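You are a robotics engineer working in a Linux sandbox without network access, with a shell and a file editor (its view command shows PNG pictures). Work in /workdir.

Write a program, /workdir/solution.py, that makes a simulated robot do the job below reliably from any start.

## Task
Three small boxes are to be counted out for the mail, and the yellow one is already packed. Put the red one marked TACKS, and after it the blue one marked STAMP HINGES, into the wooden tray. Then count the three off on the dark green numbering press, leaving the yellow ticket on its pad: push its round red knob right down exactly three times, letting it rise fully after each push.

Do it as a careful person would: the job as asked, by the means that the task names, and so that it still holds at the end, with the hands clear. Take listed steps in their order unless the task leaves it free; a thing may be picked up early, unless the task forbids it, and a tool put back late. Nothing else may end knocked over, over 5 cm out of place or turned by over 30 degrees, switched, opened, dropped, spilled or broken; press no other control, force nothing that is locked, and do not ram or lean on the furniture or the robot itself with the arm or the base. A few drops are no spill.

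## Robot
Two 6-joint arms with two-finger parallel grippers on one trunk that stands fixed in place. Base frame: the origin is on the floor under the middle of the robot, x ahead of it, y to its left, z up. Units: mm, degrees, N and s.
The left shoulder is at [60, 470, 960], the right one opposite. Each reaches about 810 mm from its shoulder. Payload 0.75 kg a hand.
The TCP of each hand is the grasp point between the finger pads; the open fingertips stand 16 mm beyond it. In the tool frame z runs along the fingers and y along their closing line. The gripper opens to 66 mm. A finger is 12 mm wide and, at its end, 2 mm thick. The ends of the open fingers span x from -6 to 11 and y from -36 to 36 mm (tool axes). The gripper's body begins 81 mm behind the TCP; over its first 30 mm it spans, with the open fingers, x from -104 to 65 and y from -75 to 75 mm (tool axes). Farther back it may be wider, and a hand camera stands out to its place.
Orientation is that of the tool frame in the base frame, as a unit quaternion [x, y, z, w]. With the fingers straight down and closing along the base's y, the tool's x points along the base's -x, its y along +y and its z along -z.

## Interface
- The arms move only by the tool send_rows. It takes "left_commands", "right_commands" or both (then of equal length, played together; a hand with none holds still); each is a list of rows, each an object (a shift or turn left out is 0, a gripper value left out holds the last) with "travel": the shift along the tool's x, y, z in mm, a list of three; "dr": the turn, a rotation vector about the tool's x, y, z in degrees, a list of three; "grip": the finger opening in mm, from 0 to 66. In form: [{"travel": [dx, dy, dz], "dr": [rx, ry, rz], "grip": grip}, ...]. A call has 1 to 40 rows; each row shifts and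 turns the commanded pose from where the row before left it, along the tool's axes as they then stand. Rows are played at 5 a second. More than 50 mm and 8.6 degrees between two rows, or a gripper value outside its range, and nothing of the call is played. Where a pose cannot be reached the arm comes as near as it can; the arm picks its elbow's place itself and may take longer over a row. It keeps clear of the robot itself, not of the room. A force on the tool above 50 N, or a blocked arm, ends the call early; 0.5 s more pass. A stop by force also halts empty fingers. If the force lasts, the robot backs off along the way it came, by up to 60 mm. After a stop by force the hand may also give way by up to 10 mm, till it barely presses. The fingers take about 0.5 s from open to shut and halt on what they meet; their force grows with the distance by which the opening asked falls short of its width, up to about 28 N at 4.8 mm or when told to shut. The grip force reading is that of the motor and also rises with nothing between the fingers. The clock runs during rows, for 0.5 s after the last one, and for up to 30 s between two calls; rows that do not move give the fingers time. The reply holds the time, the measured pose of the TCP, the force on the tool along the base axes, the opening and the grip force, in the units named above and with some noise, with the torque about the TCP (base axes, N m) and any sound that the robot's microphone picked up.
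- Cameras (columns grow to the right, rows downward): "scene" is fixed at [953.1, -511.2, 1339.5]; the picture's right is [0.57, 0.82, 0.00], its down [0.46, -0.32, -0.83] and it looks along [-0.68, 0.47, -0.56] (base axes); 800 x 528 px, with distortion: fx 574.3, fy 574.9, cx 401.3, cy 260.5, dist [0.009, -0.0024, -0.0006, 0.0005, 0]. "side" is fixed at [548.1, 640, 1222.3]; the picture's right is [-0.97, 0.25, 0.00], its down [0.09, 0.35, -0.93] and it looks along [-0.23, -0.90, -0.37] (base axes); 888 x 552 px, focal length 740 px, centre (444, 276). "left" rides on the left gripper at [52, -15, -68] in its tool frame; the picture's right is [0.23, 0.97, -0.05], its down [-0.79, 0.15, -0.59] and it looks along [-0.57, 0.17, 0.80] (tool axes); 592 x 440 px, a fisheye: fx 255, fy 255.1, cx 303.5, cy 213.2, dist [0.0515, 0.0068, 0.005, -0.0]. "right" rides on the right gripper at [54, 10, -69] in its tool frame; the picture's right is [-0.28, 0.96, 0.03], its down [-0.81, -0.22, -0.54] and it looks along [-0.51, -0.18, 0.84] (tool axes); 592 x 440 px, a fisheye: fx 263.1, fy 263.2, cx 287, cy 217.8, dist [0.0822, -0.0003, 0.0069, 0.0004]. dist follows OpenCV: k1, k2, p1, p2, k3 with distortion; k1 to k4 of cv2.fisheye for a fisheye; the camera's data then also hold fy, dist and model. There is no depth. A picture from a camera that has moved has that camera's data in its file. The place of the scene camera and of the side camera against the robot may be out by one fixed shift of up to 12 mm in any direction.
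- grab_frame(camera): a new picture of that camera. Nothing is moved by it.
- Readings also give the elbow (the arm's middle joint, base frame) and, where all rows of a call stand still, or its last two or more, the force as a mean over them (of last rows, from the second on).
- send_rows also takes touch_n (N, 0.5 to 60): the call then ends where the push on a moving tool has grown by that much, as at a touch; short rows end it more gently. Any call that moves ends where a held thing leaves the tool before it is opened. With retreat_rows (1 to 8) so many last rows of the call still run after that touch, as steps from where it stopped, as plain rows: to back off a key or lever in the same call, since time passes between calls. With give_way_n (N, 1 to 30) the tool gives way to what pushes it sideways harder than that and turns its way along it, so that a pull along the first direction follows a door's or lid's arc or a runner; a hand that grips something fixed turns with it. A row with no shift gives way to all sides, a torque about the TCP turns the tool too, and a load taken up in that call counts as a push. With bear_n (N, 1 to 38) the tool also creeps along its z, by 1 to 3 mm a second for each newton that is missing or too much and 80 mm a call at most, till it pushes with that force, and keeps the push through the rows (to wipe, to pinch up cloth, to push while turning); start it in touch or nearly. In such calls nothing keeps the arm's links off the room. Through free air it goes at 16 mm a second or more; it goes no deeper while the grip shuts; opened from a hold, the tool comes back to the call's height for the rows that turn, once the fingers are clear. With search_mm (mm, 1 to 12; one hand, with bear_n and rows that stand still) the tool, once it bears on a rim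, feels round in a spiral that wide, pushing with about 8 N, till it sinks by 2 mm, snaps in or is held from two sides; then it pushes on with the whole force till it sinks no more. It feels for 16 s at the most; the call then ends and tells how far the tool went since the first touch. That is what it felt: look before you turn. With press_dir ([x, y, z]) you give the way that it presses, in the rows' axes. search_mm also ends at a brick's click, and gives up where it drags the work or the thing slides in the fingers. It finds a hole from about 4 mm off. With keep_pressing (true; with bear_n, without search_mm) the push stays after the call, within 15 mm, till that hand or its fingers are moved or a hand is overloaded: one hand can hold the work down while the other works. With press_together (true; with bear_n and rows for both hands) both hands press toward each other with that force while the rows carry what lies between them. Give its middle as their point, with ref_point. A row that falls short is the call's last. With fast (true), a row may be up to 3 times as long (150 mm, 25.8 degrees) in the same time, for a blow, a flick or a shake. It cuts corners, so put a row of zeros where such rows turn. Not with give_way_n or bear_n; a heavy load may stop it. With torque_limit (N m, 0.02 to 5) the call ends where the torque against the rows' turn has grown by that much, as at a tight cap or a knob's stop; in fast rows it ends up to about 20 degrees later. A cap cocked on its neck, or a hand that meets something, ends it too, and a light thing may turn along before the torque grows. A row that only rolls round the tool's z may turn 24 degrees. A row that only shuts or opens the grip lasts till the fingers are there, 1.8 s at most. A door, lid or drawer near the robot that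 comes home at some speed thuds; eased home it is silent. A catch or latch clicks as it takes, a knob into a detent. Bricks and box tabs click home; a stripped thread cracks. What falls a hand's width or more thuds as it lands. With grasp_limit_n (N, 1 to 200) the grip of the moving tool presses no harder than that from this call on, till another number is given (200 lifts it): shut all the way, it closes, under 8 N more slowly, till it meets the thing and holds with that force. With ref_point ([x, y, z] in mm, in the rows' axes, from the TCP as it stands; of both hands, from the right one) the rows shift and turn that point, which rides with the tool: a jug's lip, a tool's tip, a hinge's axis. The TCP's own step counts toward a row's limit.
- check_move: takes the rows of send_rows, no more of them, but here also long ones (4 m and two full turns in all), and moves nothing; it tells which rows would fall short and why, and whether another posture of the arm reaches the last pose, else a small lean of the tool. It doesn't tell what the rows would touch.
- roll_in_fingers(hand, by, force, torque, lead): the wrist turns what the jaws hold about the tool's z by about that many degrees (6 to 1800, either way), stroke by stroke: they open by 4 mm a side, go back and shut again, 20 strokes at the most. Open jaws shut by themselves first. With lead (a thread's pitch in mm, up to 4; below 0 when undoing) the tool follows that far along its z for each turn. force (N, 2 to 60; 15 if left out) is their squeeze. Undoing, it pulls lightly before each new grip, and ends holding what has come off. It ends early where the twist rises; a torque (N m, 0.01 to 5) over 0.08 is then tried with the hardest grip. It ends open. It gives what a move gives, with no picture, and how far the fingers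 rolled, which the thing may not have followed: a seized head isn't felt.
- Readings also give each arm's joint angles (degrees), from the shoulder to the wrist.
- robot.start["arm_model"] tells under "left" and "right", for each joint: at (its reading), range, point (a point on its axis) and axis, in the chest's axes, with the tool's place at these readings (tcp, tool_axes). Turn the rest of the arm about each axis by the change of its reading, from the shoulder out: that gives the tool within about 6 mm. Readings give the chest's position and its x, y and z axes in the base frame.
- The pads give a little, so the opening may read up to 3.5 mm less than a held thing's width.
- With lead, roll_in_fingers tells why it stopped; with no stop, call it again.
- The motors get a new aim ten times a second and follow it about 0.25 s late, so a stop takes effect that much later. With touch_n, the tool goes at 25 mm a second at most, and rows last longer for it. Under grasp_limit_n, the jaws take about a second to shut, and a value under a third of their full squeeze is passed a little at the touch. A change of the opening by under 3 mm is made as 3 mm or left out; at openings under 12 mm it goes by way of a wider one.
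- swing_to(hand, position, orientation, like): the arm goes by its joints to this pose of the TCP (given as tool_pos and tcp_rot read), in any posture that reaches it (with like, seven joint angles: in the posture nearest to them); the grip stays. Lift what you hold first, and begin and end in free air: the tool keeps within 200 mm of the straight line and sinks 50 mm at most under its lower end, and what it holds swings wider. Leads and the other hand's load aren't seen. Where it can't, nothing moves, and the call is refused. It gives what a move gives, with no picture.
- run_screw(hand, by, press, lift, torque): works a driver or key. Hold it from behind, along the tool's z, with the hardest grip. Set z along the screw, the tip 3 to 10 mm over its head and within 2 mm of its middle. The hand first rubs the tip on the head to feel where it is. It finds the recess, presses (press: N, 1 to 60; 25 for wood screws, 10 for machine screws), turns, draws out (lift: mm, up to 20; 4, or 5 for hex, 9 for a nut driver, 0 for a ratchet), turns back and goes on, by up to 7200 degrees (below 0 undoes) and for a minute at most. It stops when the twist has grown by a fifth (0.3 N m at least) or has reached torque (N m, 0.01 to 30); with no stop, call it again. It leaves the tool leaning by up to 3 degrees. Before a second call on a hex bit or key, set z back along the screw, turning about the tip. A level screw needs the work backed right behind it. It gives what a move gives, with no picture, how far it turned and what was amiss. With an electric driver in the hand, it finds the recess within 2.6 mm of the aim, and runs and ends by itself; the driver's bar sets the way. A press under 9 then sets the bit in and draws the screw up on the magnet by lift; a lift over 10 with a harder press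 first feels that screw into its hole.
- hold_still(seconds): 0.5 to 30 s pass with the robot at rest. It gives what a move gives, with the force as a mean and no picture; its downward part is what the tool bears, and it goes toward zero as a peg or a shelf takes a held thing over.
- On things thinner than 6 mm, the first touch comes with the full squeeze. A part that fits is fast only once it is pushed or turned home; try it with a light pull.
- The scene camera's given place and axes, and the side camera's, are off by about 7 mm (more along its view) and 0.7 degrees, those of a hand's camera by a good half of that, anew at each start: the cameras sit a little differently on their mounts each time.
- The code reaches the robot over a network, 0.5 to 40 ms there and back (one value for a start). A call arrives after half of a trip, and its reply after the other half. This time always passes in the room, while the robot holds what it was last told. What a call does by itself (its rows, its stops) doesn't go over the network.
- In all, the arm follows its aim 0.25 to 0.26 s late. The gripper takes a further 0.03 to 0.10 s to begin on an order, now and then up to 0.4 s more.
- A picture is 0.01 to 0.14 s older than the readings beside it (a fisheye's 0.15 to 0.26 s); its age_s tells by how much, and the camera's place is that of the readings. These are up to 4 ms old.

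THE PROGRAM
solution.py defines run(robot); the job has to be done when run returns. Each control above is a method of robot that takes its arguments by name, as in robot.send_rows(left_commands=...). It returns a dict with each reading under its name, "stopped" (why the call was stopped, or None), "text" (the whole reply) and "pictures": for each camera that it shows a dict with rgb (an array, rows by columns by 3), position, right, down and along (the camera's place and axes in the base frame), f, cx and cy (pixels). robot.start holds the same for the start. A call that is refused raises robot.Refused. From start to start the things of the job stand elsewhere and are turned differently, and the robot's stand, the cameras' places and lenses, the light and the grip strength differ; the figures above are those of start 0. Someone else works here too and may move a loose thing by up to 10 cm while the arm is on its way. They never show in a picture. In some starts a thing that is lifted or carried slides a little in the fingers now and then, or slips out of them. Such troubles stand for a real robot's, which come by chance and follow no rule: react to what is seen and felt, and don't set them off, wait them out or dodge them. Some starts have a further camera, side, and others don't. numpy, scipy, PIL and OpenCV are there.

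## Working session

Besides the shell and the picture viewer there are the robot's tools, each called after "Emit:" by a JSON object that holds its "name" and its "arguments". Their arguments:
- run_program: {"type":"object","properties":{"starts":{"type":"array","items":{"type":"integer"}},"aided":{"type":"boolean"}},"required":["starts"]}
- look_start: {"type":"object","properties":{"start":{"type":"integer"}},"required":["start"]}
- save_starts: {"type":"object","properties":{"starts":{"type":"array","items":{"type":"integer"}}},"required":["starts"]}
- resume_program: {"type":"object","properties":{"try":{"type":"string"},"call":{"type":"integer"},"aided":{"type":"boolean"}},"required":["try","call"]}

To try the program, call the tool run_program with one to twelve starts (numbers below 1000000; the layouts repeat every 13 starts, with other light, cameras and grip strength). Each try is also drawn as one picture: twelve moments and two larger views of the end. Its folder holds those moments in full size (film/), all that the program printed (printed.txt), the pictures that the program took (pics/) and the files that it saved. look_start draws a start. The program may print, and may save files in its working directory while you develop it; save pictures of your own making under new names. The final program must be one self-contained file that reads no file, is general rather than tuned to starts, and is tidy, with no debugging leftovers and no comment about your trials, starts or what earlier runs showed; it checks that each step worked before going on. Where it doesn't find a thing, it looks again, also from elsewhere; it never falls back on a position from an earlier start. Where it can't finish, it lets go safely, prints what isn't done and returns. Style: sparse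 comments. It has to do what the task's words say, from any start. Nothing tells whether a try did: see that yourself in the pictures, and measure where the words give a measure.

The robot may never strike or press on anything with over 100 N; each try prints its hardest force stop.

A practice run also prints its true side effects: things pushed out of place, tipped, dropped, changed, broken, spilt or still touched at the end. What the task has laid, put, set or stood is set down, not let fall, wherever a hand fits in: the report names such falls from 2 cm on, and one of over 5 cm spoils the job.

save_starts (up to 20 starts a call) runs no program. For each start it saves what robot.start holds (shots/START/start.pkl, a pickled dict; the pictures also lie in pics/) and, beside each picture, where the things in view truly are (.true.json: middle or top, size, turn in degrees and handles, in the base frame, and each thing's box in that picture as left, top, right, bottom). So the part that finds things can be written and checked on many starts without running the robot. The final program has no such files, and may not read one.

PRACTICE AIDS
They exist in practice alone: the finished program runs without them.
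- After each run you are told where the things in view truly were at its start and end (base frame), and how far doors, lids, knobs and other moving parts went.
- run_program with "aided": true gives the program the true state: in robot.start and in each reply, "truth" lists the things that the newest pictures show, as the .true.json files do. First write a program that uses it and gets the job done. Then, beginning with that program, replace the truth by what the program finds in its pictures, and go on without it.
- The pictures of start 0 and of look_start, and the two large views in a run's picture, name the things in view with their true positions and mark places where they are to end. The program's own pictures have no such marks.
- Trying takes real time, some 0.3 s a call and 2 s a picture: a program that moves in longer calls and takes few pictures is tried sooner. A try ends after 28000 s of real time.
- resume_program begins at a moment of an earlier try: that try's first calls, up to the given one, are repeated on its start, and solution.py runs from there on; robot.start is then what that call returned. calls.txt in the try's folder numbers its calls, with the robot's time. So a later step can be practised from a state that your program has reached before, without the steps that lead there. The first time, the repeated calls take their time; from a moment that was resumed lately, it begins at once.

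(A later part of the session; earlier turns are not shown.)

Emit:
{"name": "run_program", "arguments": {"starts": [47012,47013,47014,47015,47016,47017,47018,47019,47020,47021,47022,47023]}}

```text
start 47012: the program ran to its end; ended at 184 s after 211 calls; force stops 0; side effects: none; picture: runs/031_start47012/film.png
truly, at the start (base frame, mm): supply box middle [386.0, -344.0, 756.0], turned 39.0 degrees; outgoing mail tray top [415.0, -105.0, 742.0], turned -172.0 degrees; supply box middle [501.0, -308.0, 756.0], turned -68.0 degrees; numbering press knob middle [435.0, 157.0, 813.0], turned to -0.0 degrees (shut 0.0, open 18.0); supply box middle [446.0, -5.0, 760.0], turned -172.0 degrees; outgoing mail tray middle [415.0, -105.0, 756.0], turned -172.0 degrees; lot ticket middle [406.0, 156.0, 751.0], turned -178.0 degrees; numbering press middle [439.0, 157.0, 781.0], turned -88.0 degrees; receipt card middle [571.0, 48.0, 739.0], turned -91.0 degrees
truly, at the end (base frame, mm): supply box middle [440.0, -157.0, 760.0], turned 23.0 degrees; outgoing mail tray top [415.0, -105.0, 742.0], turned -172.0 degrees; supply box middle [384.0, -83.0, 760.0], turned 113.0 degrees; numbering press knob middle [435.0, 157.0, 813.0], turned to -0.0 degrees (shut 0.0, open 18.0); bookplate card middle [518.0, 444.0, 739.0], turned -148.0 degrees; lot ticket middle [406.0, 156.0, 751.0], turned -178.0 degrees; numbering press middle [439.0, 157.0, 781.0], turned -88.0 degrees; boxed video tape middle [663.0, -400.0, 833.0], turned -111.0 degrees; outgoing mail tray middle [415.0, -105.0, 756.0], turned -172.0 degrees
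truly, parts that move: numbering press knob turns from 0 (shut) to 18 (open) degrees: -0 at the start, -0 to 16.8 on the way, -0 at the end; desk right top drawer slides from 0 (shut) to 360 (open) mm: 34.2 at the start, 34.2 to 34.2 on the way, 34.2 at the end; desk right second drawer slides from 0 (shut) to 360 (open) mm: 0 at the start, 0 to 0 on the way, 0 at the end
push 1: 20 mm down
push 2: 20 mm down
push 3: 20 mm down
Done: both boxes packed and the knob pushed three times.

start 47013: the program ran to its end; ended at 292 s after 300 calls; force stops 0; side effects: none; picture: runs/031_start47013/film.png
truly, at the start (base frame, mm): supply box middle [639.0, -257.0, 739.0], turned -81.0 degrees; outgoing mail tray top [460.0, -96.0, 726.0], turned 179.0 degrees; supply box middle [499.0, -349.0, 739.0], turned -72.0 degrees; numbering press knob middle [466.0, 178.0, 797.0], turned to -0.0 degrees (shut 0.0, open 18.0); supply box middle [507.0, -2.0, 743.0], turned 179.0 degrees; lot ticket middle [439.0, 166.0, 735.0], turned -156.0 degrees; outgoing mail tray middle [460.0, -96.0, 739.0], turned 179.0 degrees; numbering press middle [470.0, 179.0, 765.0], turned -66.0 degrees; receipt card middle [629.0, 80.0, 723.0], turned -88.0 degrees; ink pad middle [666.0, -110.0, 729.0], turned -76.0 degrees
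truly, at the end (base frame, mm): supply box middle [448.0, -74.0, 743.0], turned 44.0 degrees; outgoing mail tray top [460.0, -96.0, 726.0], turned 179.0 degrees; supply box middle [480.0, -154.0, 743.0], turned 13.0 degrees; numbering press knob middle [470.0, 172.0, 797.0], turned to -0.0 degrees (shut 0.0, open 18.0); bookplate card middle [557.0, 440.0, 723.0], turned -67.0 degrees; lot ticket middle [443.0, 160.0, 735.0], turned -155.0 degrees; numbering press middle [473.0, 173.0, 765.0], turned -65.0 degrees
truly, parts that move: numbering press knob turns from 0 (shut) to 18 (open) degrees: -0 at the start, -0 to 16.8 on the way, -0 at the end; desk right top drawer slides from 0 (shut) to 360 (open) mm: 0 at the start, 0 to 0 on the way, 0 at the end; postage printer print key slides from 0 (shut) to 3 (open) mm: -0 at the start, -0 to -0 on the way, -0 at the end; postal scale tare key slides from 0 (shut) to 3 (open) mm: -0 at the start, -0 to -0 on the way, -0 at the end; desk right second drawer slides from 0 (shut) to 360 (open) mm: 37.4 at the start, 37.4 to 37.4 on the way, 37.4 at the end
red box: it is no longer under the hand
red box: a finger met something on the way down
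red box: it had to be pushed clear
push 1: 18 mm down
push 2: 19 mm down
push 3: 19 mm down
Done: both boxes packed and the knob pushed three times.

start 47014: the program ran to its end; ended at 190 s after 214 calls; force stops 0; side effects: none; picture: runs/031_start47014/film.png
truly, at the start (base frame, mm): supply box middle [425.0, -307.0, 740.0], turned -161.0 degrees; outgoing mail tray top [385.0, -26.0, 726.0], turned -180.0 degrees; supply box middle [310.0, -364.0, 740.0], turned 150.0 degrees; numbering press knob middle [411.0, 203.0, 797.0], turned to -0.0 degrees (shut 0.0, open 18.0); supply box middle [429.0, 69.0, 744.0], turned -180.0 degrees; outgoing mail tray middle [385.0, -26.0, 740.0], turned -180.0 degrees; book middle [653.0, -305.0, 840.0], turned -150.0 degrees; lot ticket middle [381.0, 205.0, 735.0], turned 178.0 degrees; numbering press middle [414.0, 203.0, 765.0], turned -92.0 degrees; receipt card middle [570.0, 79.0, 723.0], turned -69.0 degrees; ink pad middle [591.0, -98.0, 729.0], turned -126.0 degrees
truly, at the end (base frame, mm): supply box middle [358.0, -4.0, 744.0], turned -119.0 degrees; outgoing mail tray top [385.0, -26.0, 726.0], turned -180.0 degrees; supply box middle [419.0, -60.0, 744.0], turned -90.0 degrees; numbering press knob middle [412.0, 202.0, 797.0], turned to -0.0 degrees (shut 0.0, open 18.0); lot ticket middle [382.0, 203.0, 735.0], turned 178.0 degrees; numbering press middle [415.0, 202.0, 765.0], turned -92.0 degrees; bookplate card middle [538.0, 464.0, 723.0], turned -65.0 degrees; book middle [653.0, -305.0, 840.0], turned -150.0 degrees
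truly, parts that move: numbering press knob turns from 0 (shut) to 18 (open) degrees: -0 at the start, -0 to 16.8 on the way, -0 at the end; desk right top drawer slides from 0 (shut) to 360 (open) mm: 0 at the start, 0 to 0 on the way, 0 at the end; desk right second drawer slides from 0 (shut) to 360 (open) mm: 31.9 at the start, 31.9 to 31.9 on the way, 31.9 at the end; postal scale tare key slides from 0 (shut) to 3 (open) mm: -0 at the start, -0 to -0 on the way, -0 at the end
red box: it is not where it was seen
push 1: 21 mm down
push 2: 21 mm down
push 3: 21 mm down
Done: both boxes packed and the knob pushed three times.

start 47015: the program ran to its end; ended at 175 s after 199 calls; force stops 0; side effects: none; picture: runs/031_start47015/film.png
truly, at the start (base frame, mm): supply box middle [336.0, -98.0, 739.0], turned 90.0 degrees; outgoing mail tray top [467.0, 37.0, 725.0], turned -174.0 degrees; supply box middle [423.0, -226.0, 739.0], turned -73.0 degrees; numbering press knob middle [498.0, 285.0, 796.0], turned to -0.0 degrees (shut 0.0, open 18.0); supply box middle [501.0, 136.0, 743.0], turned -174.0 degrees; lot ticket middle [469.0, 279.0, 734.0], turned -168.0 degrees; outgoing mail tray middle [467.0, 37.0, 739.0], turned -174.0 degrees; numbering press middle [502.0, 285.0, 764.0], turned -78.0 degrees
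truly, at the end (base frame, mm): supply box middle [472.0, -22.0, 743.0], turned 22.0 degrees; outgoing mail tray top [467.0, 37.0, 725.0], turned -174.0 degrees; supply box middle [436.0, 63.0, 743.0], turned -113.0 degrees; numbering press knob middle [499.0, 284.0, 796.0], turned to -0.0 degrees (shut 0.0, open 18.0); lot ticket middle [470.0, 278.0, 734.0], turned -168.0 degrees; numbering press middle [502.0, 285.0, 764.0], turned -78.0 degrees
truly, parts that move: numbering press knob turns from 0 (shut) to 18 (open) degrees: -0 at the start, -0 to 16.8 on the way, -0 at the end; desk right top drawer slides from 0 (shut) to 360 (open) mm: 0 at the start, 0 to 0 on the way, 0 at the end; desk right second drawer slides from 0 (shut) to 360 (open) mm: 0 at the start, 0 to 0 on the way, 0 at the end; postal scale tare key slides from 0 (shut) to 3 (open) mm: -0 at the start, -0 to -0 on the way, -0 at the end
push 1: 17 mm down
push 2: 18 mm down
push 3: 18 mm down
Done: both boxes packed and the knob pushed three times.

start 47016: the program ran to its end; ended at 189 s after 214 calls; force stops 0; side effects: none; picture: runs/031_start47016/film.png
truly, at the start (base frame, mm): supply box middle [634.0, -307.0, 750.0], turned 173.0 degrees; outgoing mail tray top [471.0, -75.0, 737.0], turned 175.0 degrees; supply box middle [441.0, -365.0, 750.0], turned 146.0 degrees; numbering press knob middle [534.0, 163.0, 808.0], turned to -0.0 degrees (shut 0.0, open 18.0); outgoing mail tray middle [471.0, -75.0, 750.0], turned 175.0 degrees; supply box middle [525.0, 15.0, 754.0], turned 175.0 degrees; lot ticket middle [504.0, 165.0, 745.0], turned 176.0 degrees; numbering press middle [537.0, 163.0, 776.0], turned -94.0 degrees; greeting card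 pack middle [767.0, -434.0, 797.0], turned 128.0 degrees
truly, at the end (base frame, mm): supply box middle [452.0, -70.0, 754.0], turned -171.0 degrees; outgoing mail tray top [471.0, -75.0, 737.0], turned 175.0 degrees; supply box middle [501.0, -146.0, 754.0], turned 175.0 degrees; numbering press knob middle [538.0, 159.0, 808.0], turned to -0.0 degrees (shut 0.0, open 18.0); cassette case middle [583.0, 362.0, 787.0], turned -94.0 degrees; lot ticket middle [509.0, 161.0, 745.0], turned 176.0 degrees
truly, parts that move: numbering press knob turns from 0 (shut) to 18 (open) degrees: -0 at the start, -0 to 16.8 on the way, -0 at the end; desk right top drawer slides from 0 (shut) to 360 (open) mm: 0 at the start, 0 to 0 on the way, 0 at the end; postage printer print key slides from 0 (shut) to 3 (open) mm: -0 at the start, -0 to -0 on the way, -0 at the end; desk right second drawer slides from 0 (shut) to 360 (open) mm: 0 at the start, 0 to 0 on the way, 0 at the end; postal scale tare key slides from 0 (shut) to 3 (open) mm: -0 at the start, -0 to -0 on the way, -0 at the end
push 1: 18 mm down
push 2: 18 mm down
push 3: 18 mm down
Done: both boxes packed and the knob pushed three times.

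start 47017: the program ran to its end; ended at 216 s after 239 calls; force stops 0; side effects: none; picture: runs/031_start47017/film.png
truly, at the start (base frame, mm): supply box middle [320.0, -290.0, 751.0], turned -28.0 degrees; outgoing mail tray top [441.0, -102.0, 738.0], turned 177.0 degrees; supply box middle [571.0, -301.0, 751.0], turned 138.0 degrees; numbering press knob middle [442.0, 149.0, 809.0], turned to -0.0 degrees (shut 0.0, open 18.0); lot ticket middle [413.0, 155.0, 747.0], turned 169.0 degrees; outgoing mail tray middle [441.0, -102.0, 751.0], turned 177.0 degrees; supply box middle [491.0, -9.0, 755.0], turned 177.0 degrees; numbering press middle [446.0, 148.0, 777.0], turned -101.0 degrees; ink pad middle [648.0, -141.0, 741.0], turned -75.0 degrees
truly, at the end (base frame, mm): supply box middle [429.0, -70.0, 755.0], turned -3.0 degrees; outgoing mail tray top [442.0, -102.0, 738.0], turned 178.0 degrees; supply box middle [472.0, -147.0, 755.0], turned 176.0 degrees; numbering press knob middle [443.0, 148.0, 809.0], turned to -0.0 degrees (shut 0.0, open 18.0); lot ticket middle [414.0, 154.0, 747.0], turned 169.0 degrees; bookplate card middle [574.0, 406.0, 735.0], turned -126.0 degrees; numbering press middle [446.0, 148.0, 777.0], turned -101.0 degrees
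truly, parts that move: numbering press knob turns from 0 (shut) to 18 (open) degrees: -0 at the start, -0 to 16.8 on the way, -0 at the end; desk right top drawer slides from 0 (shut) to 360 (open) mm: 0 at the start, 0 to 0 on the way, 0 at the end; desk right second drawer slides from 0 (shut) to 360 (open) mm: 0 at the start, 0 to 0 on the way, 0 at the end; postage printer print key slides from 0 (shut) to 3 (open) mm: -0 at the start, -0 to -0 on the way, -0 at the end
red box: stopped in row 6 (right hand): the held thing left the tool; the commanded pose is now the measured one
push 1: 19 mm down
push 2: 20 mm down
push 3: 20 mm down
Done: both boxes packed and the knob pushed three times.

start 47018: the program ran to its end; ended at 179 s after 207 calls; force stops 0; side effects: none; picture: runs/031_start47018/film.png
truly, at the start (base frame, mm): supply box middle [352.0, -236.0, 753.0], turned 171.0 degrees; outgoing mail tray top [442.0, -56.0, 740.0], turned 175.0 degrees; supply box middle [567.0, -338.0, 753.0], turned 80.0 degrees; numbering press knob middle [472.0, 209.0, 811.0], turned to -0.0 degrees (shut 0.0, open 18.0); supply box middle [496.0, 35.0, 757.0], turned 175.0 degrees; lot ticket middle [455.0, 184.0, 748.0], turned -126.0 degrees; outgoing mail tray middle [442.0, -56.0, 753.0], turned 175.0 degrees; numbering press middle [474.0, 212.0, 779.0], turned -36.0 degrees; receipt card middle [632.0, 84.0, 736.0], turned -69.0 degrees; ink pad middle [649.0, -82.0, 743.0], turned -85.0 degrees; void stamp middle [701.0, 122.0, 775.0], turned -98.0 degrees
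truly, at the end (base frame, mm): supply box middle [452.0, -113.0, 757.0], turned -171.0 degrees; outgoing mail tray top [442.0, -56.0, 740.0], turned 175.0 degrees; supply box middle [427.0, -27.0, 757.0], turned 98.0 degrees; numbering press knob middle [472.0, 208.0, 811.0], turned to -0.0 degrees (shut 0.0, open 18.0); numbering press middle [474.0, 211.0, 779.0], turned -36.0 degrees; bookplate card middle [540.0, 480.0, 736.0], turned -79.0 degrees; lot ticket middle [455.0, 184.0, 748.0], turned -126.0 degrees
truly, parts that move: numbering press knob turns from 0 (shut) to 18 (open) degrees: -0 at the start, -0 to 16.8 on the way, -0 at the end; desk right top drawer slides from 0 (shut) to 360 (open) mm: 0 at the start, 0 to 0 on the way, 0 at the end; desk right second drawer slides from 0 (shut) to 360 (open) mm: 0 at the start, 0 to 0 on the way, 0 at the end; postal scale tare key slides from 0 (shut) to 3 (open) mm: -0 at the start, -0 to -0 on the way, -0 at the end
push 1: 19 mm down
push 2: 19 mm down
push 3: 20 mm down
Done: both boxes packed and the knob pushed three times.

start 47019: the program ran to its end; ended at 175 s after 200 calls; force stops 0; side effects: none; picture: runs/031_start47019/film.png
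truly, at the start (base frame, mm): supply box middle [296.0, -353.0, 743.0], turned 9.0 degrees; outgoing mail tray top [351.0, -70.0, 729.0], turned -173.0 degrees; supply box middle [505.0, -276.0, 743.0], turned -1.0 degrees; numbering press knob middle [359.0, 196.0, 800.0], turned to -0.0 degrees (shut 0.0, open 18.0); supply box middle [384.0, 29.0, 747.0], turned -173.0 degrees; outgoing mail tray middle [351.0, -70.0, 743.0], turned -173.0 degrees; lot ticket middle [329.0, 195.0, 738.0], turned -178.0 degrees; numbering press middle [362.0, 196.0, 768.0], turned -88.0 degrees; receipt card middle [526.0, 91.0, 726.0], turned -62.0 degrees; ink pad middle [558.0, -82.0, 732.0], turned -50.0 degrees; void stamp middle [640.0, 90.0, 764.0], turned -76.0 degrees; small parcel middle [558.0, 290.0, 755.0], turned -89.0 degrees; china bell middle [645.0, -205.0, 775.0], turned 23.0 degrees
truly, at the end (base frame, mm): supply box middle [332.0, -42.0, 747.0], turned 65.0 degrees; outgoing mail tray top [351.0, -70.0, 729.0], turned -173.0 degrees; supply box middle [389.0, -121.0, 747.0], turned 81.0 degrees; numbering press knob middle [359.0, 196.0, 800.0], turned to -0.0 degrees (shut 0.0, open 18.0); bookplate card middle [446.0, 496.0, 726.0], turned -61.0 degrees; lot ticket middle [329.0, 195.0, 738.0], turned -178.0 degrees; numbering press middle [363.0, 196.0, 768.0], turned -88.0 degrees; small parcel middle [558.0, 290.0, 755.0], turned -89.0 degrees
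truly, parts that move: numbering press knob turns from 0 (shut) to 18 (open) degrees: -0 at the start, -0 to 16.8 on the way, -0 at the end; desk right top drawer slides from 0 (shut) to 360 (open) mm: 47.6 at the start, 47.6 to 47.6 on the way, 47.6 at the end; postage printer print key slides from 0 (shut) to 3 (open) mm: -0 at the start, -0 to -0 on the way, -0 at the end; postal scale tare key slides from 0 (shut) to 3 (open) mm: -0 at the start, -0 to -0 on the way, -0 at the end
push 1: 20 mm down
push 2: 20 mm down
push 3: 20 mm down
Done: both boxes packed and the knob pushed three times.

start 47020: the program ran to its end; ended at 194 s after 220 calls; force stops 0; side effects: none; picture: runs/031_start47020/film.png
truly, at the start (base frame, mm): supply box middle [472.0, -324.0, 755.0], turned -98.0 degrees; outgoing mail tray top [495.0, -101.0, 741.0], turned -179.0 degrees; supply box middle [649.0, -304.0, 755.0], turned 68.0 degrees; numbering press knob middle [495.0, 126.0, 812.0], turned to -0.0 degrees (shut 0.0, open 18.0); lot ticket middle [466.0, 125.0, 750.0], turned -178.0 degrees; numbering press middle [499.0, 126.0, 780.0], turned -88.0 degrees; supply box middle [538.0, -5.0, 759.0], turned -179.0 degrees; outgoing mail tray middle [495.0, -101.0, 755.0], turned -179.0 degrees; receipt card middle [666.0, 8.0, 738.0], turned -79.0 degrees; small parcel middle [674.0, 227.0, 767.0], turned -93.0 degrees
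truly, at the end (base frame, mm): supply box middle [477.0, -71.0, 759.0], turned 179.0 degrees; outgoing mail tray top [495.0, -101.0, 741.0], turned -179.0 degrees; supply box middle [535.0, -149.0, 759.0], turned -1.0 degrees; numbering press knob middle [496.0, 125.0, 812.0], turned to -0.0 degrees (shut 0.0, open 18.0); bookplate card middle [612.0, 399.0, 738.0], turned -83.0 degrees; lot ticket middle [467.0, 124.0, 750.0], turned -178.0 degrees
truly, parts that move: numbering press knob turns from 0 (shut) to 18 (open) degrees: -0 at the start, -0 to 16.8 on the way, -0 at the end; desk right top drawer slides from 0 (shut) to 360 (open) mm: 0 at the start, 0 to 0 on the way, 0 at the end; postal scale tare key slides from 0 (shut) to 3 (open) mm: -0 at the start, -0 to -0 on the way, -0 at the end; desk right second drawer slides from 0 (shut) to 360 (open) mm: 36.8 at the start, 36.8 to 36.8 on the way, 36.8 at the end; postage printer print key slides from 0 (shut) to 3 (open) mm: -0 at the start, -0 to -0 on the way, -0 at the end
push 1: 19 mm down
push 2: 18 mm down
push 3: 18 mm down
Done: both boxes packed and the knob pushed three times.

start 47021: the program ran to its end; ended at 172 s after 195 calls; force stops 0; side effects: none; picture: runs/031_start47021/film.png
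truly, at the start (base frame, mm): supply box middle [392.0, -358.0, 744.0], turned -36.0 degrees; outgoing mail tray top [468.0, -169.0, 730.0], turned 173.0 degrees; supply box middle [540.0, -369.0, 744.0], turned 80.0 degrees; numbering press knob middle [505.0, 105.0, 801.0], turned to -0.0 degrees (shut 0.0, open 18.0); lot ticket middle [476.0, 102.0, 739.0], turned -174.0 degrees; numbering press middle [509.0, 105.0, 769.0], turned -84.0 degrees; supply box middle [525.0, -80.0, 748.0], turned 173.0 degrees; outgoing mail tray middle [468.0, -169.0, 744.0], turned 173.0 degrees
truly, at the end (base frame, mm): supply box middle [463.0, -154.0, 748.0], turned 8.0 degrees; outgoing mail tray top [469.0, -169.0, 730.0], turned 173.0 degrees; supply box middle [494.0, -228.0, 748.0], turned -7.0 degrees; numbering press knob middle [508.0, 100.0, 801.0], turned to -0.0 degrees (shut 0.0, open 18.0); outgoing mail tray middle [469.0, -169.0, 744.0], turned 173.0 degrees; bookplate card middle [595.0, 392.0, 727.0], turned -114.0 degrees
truly, parts that move: numbering press knob turns from 0 (shut) to 18 (open) degrees: -0 at the start, -0 to 16.8 on the way, -0 at the end; desk right top drawer slides from 0 (shut) to 360 (open) mm: 0 at the start, 0 to 0 on the way, 0 at the end; desk right second drawer slides from 0 (shut) to 360 (open) mm: 47.5 at the start, 47.5 to 47.5 on the way, 47.5 at the end; postal scale tare key slides from 0 (shut) to 3 (open) mm: -0 at the start, -0 to -0 on the way, -0 at the end
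push 1: 17 mm down
push 2: 17 mm down
push 3: 17 mm down
Done: both boxes packed and the knob pushed three times.

start 47022: the program ran to its end; ended at 194 s after 228 calls; force stops 0; side effects: none; picture: runs/031_start47022/film.png
truly, at the start (base frame, mm): supply box middle [324.0, -172.0, 741.0], turned -95.0 degrees; outgoing mail tray top [502.0, 16.0, 727.0], turned -165.0 degrees; supply box middle [629.0, -237.0, 741.0], turned -3.0 degrees; numbering press knob middle [498.0, 266.0, 798.0], turned to -0.0 degrees (shut 0.0, open 18.0); supply box middle [521.0, 120.0, 745.0], turned -165.0 degrees; outgoing mail tray middle [502.0, 16.0, 741.0], turned -165.0 degrees; lot ticket middle [468.0, 263.0, 736.0], turned -174.0 degrees; numbering press middle [501.0, 267.0, 766.0], turned -84.0 degrees; receipt card middle [644.0, 189.0, 724.0], turned -87.0 degrees
truly, at the end (base frame, mm): supply box middle [533.0, -39.0, 745.0], turned -150.0 degrees; outgoing mail tray top [502.0, 16.0, 727.0], turned -165.0 degrees; supply box middle [475.0, 36.0, 745.0], turned 46.0 degrees; numbering press knob middle [499.0, 265.0, 798.0], turned to -0.0 degrees (shut 0.0, open 18.0); lot ticket middle [470.0, 262.0, 736.0], turned -174.0 degrees; numbering press middle [503.0, 266.0, 766.0], turned -84.0 degrees
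truly, parts that move: numbering press knob turns from 0 (shut) to 18 (open) degrees: -0 at the start, -0 to 16.8 on the way, -0 at the end; desk right top drawer slides from 0 (shut) to 360 (open) mm: 0 at the start, 0 to 0 on the way, 0 at the end; desk right second drawer slides from 0 (shut) to 360 (open) mm: 0 at the start, 0 to 0 on the way, 0 at the end; postal scale tare key slides from 0 (shut) to 3 (open) mm: -0 at the start, -0 to -0 on the way, -0 at the end; postage printer print key slides from 0 (shut) to 3 (open) mm: -0 at the start, -0 to -0 on the way, -0 at the end
red box: it is no longer under the hand
push 1: 19 mm down
push 2: 20 mm down
push 3: 20 mm down
Done: both boxes packed and the knob pushed three times.

start 47023: the program ran to its end; ended at 189 s after 215 calls; force stops 0; side effects: none; picture: runs/031_start47023/film.png
truly, at the start (base frame, mm): supply box middle [342.0, -356.0, 742.0], turned 146.0 degrees; outgoing mail tray top [423.0, -128.0, 728.0], turned -166.0 degrees; supply box middle [570.0, -387.0, 742.0], turned 95.0 degrees; numbering press knob middle [476.0, 146.0, 800.0], turned to -0.0 degrees (shut 0.0, open 18.0); supply box middle [445.0, -25.0, 746.0], turned -166.0 degrees; outgoing mail tray middle [423.0, -128.0, 742.0], turned -166.0 degrees; lot ticket middle [451.0, 131.0, 737.0], turned -149.0 degrees; numbering press middle [479.0, 148.0, 767.0], turned -59.0 degrees
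truly, at the end (base frame, mm): supply box middle [398.0, -103.0, 746.0], turned -123.0 degrees; outgoing mail tray top [423.0, -128.0, 728.0], turned -166.0 degrees; supply box middle [475.0, -165.0, 746.0], turned 27.0 degrees; numbering press knob middle [479.0, 144.0, 800.0], turned to -0.0 degrees (shut 0.0, open 18.0); bookplate card middle [585.0, 404.0, 725.0], turned -70.0 degrees; outgoing mail tray middle [423.0, -128.0, 742.0], turned -166.0 degrees; lot ticket middle [454.0, 128.0, 737.0], turned -149.0 degrees; numbering press middle [482.0, 146.0, 767.0], turned -59.0 degrees
truly, parts that move: numbering press knob turns from 0 (shut) to 18 (open) degrees: -0 at the start, -0 to 16.8 on the way, -0 at the end; desk right top drawer slides from 0 (shut) to 360 (open) mm: 0 at the start, 0 to 0 on the way, 0 at the end; desk right second drawer slides from 0 (shut) to 360 (open) mm: 0 at the start, 0 to 0 on the way, 0 at the end; postal scale tare key slides from 0 (shut) to 3 (open) mm: -0 at the start, -0 to -0 on the way, -0 at the end; postage printer print key slides from 0 (shut) to 3 (open) mm: -0 at the start, -0 to -0 on the way, -0 at the end
push 1: 20 mm down
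push 2: 20 mm down
push 3: 20 mm down
Done: both boxes packed and the knob pushed three times.
```

View /workdir/runs/030_start3003/film.png

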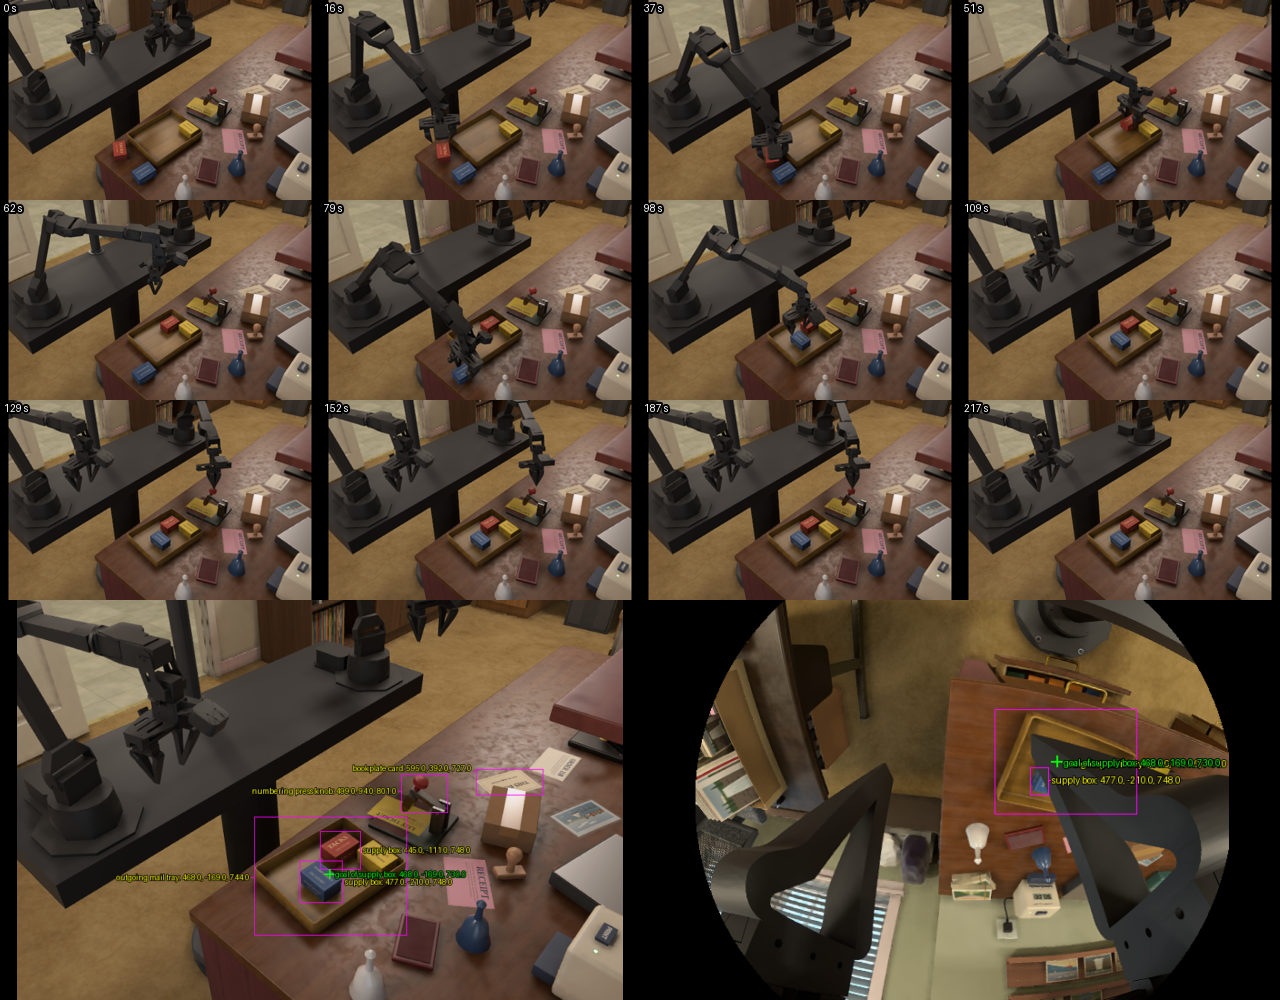

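```bash
cd /workdir && cmp solution.py runs/031_start47023/solution.py && cmp solution.py runs/030_start3000/solution.py && echo same; grep -n -i -E "truth|open\(|pickle|debug" solution.py; grep -v -E "^(push|Done)" runs/030_*/printed.txt runs/031_*/printed.txt | cut -c1-140; cat runs/030_*/printed.txt runs/031_*/printed.txt | grep -E "^(push|Done)" | sed 's/push [123]: //' | sort | uniq -c
```

```text
same
runs/030_start3001/printed.txt:red box: it is no longer under the hand
runs/030_start3003/printed.txt:red box: it is no longer under the hand
runs/030_start3007/printed.txt:red box: it is no longer under the hand
runs/030_start3009/printed.txt:blue box: it is no longer under the hand
runs/031_start47013/printed.txt:red box: it is no longer under the hand
runs/031_start47013/printed.txt:red box: a finger met something on the way down
runs/031_start47013/printed.txt:red box: it had to be pushed clear
runs/031_start47014/printed.txt:red box: it is not where it was seen
runs/031_start47017/printed.txt:red box: stopped in row 6 (right hand): the held thing left the tool; the commanded pose is now the measured
runs/031_start47022/printed.txt:red box: it is no longer under the hand
      9 17 mm down
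     12 18 mm down
     24 19 mm down
     22 20 mm down
      5 21 mm down
     24 Done: both boxes packed and the knob pushed three times.
```

View /workdir/runs/031_start47013/film.png

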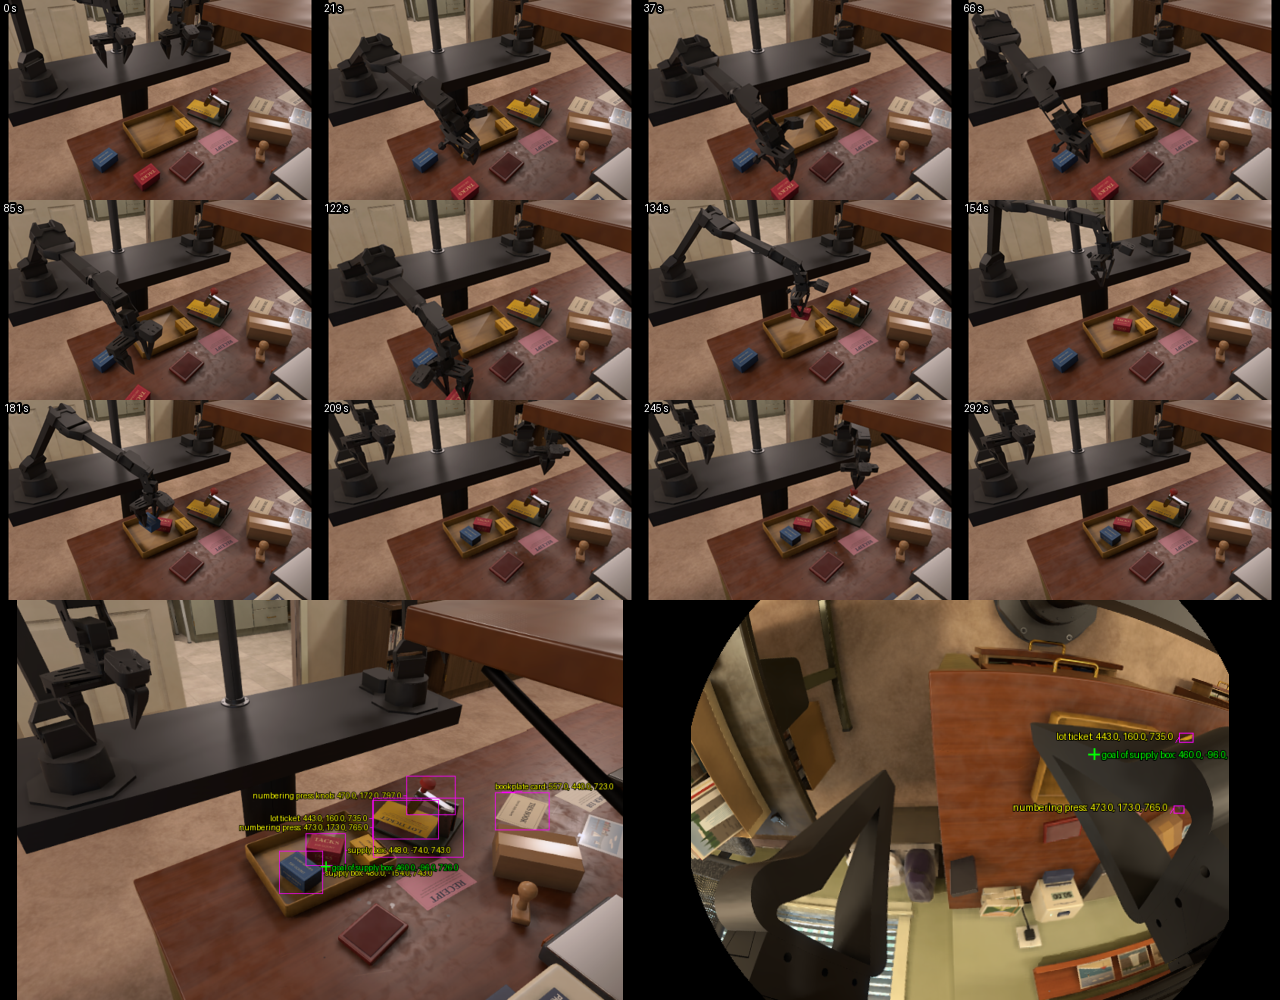

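View /workdir/runs/031_start47017/film.png

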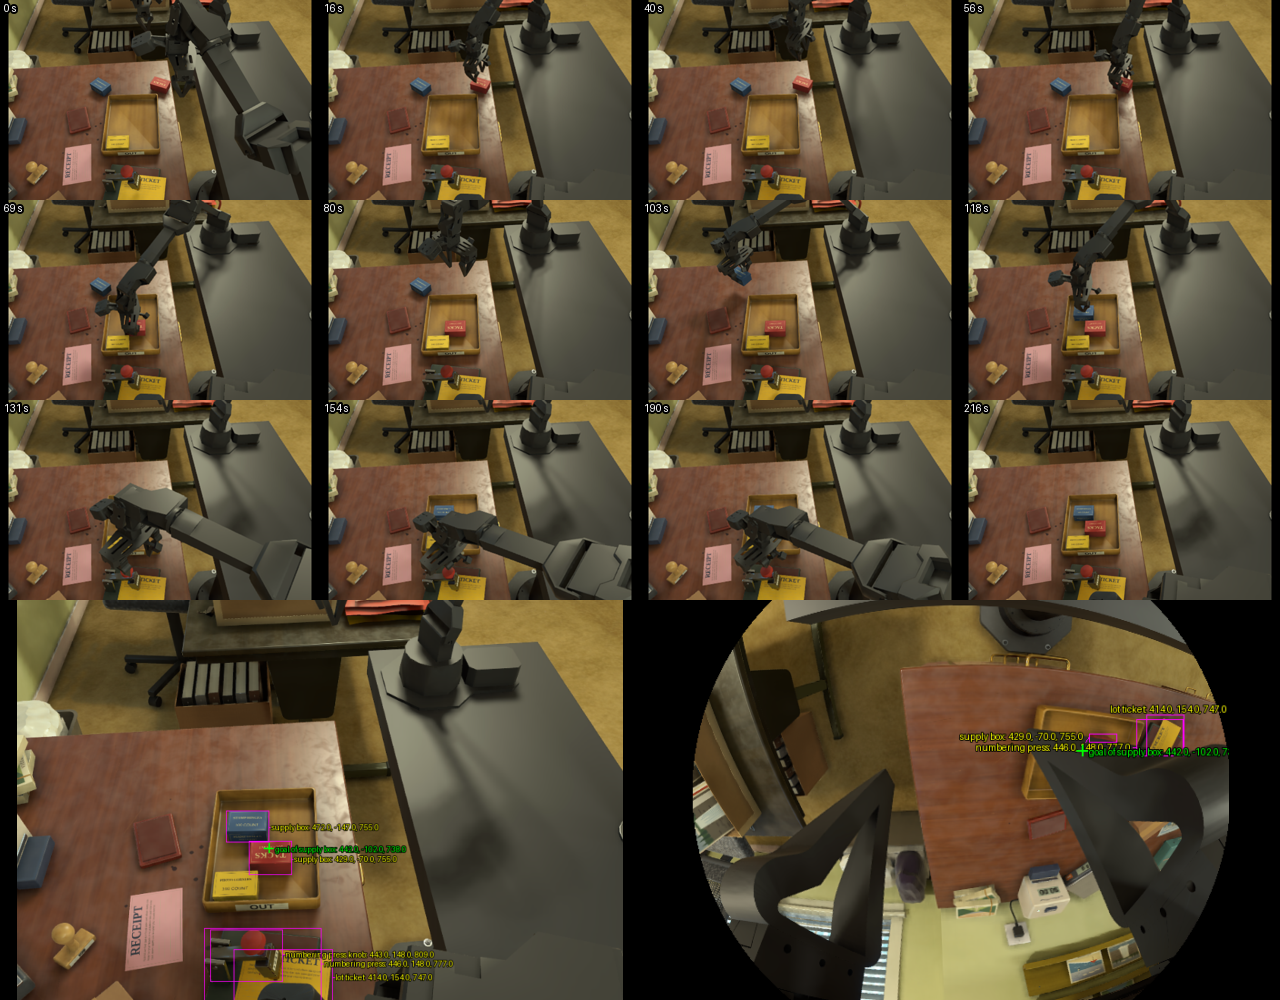

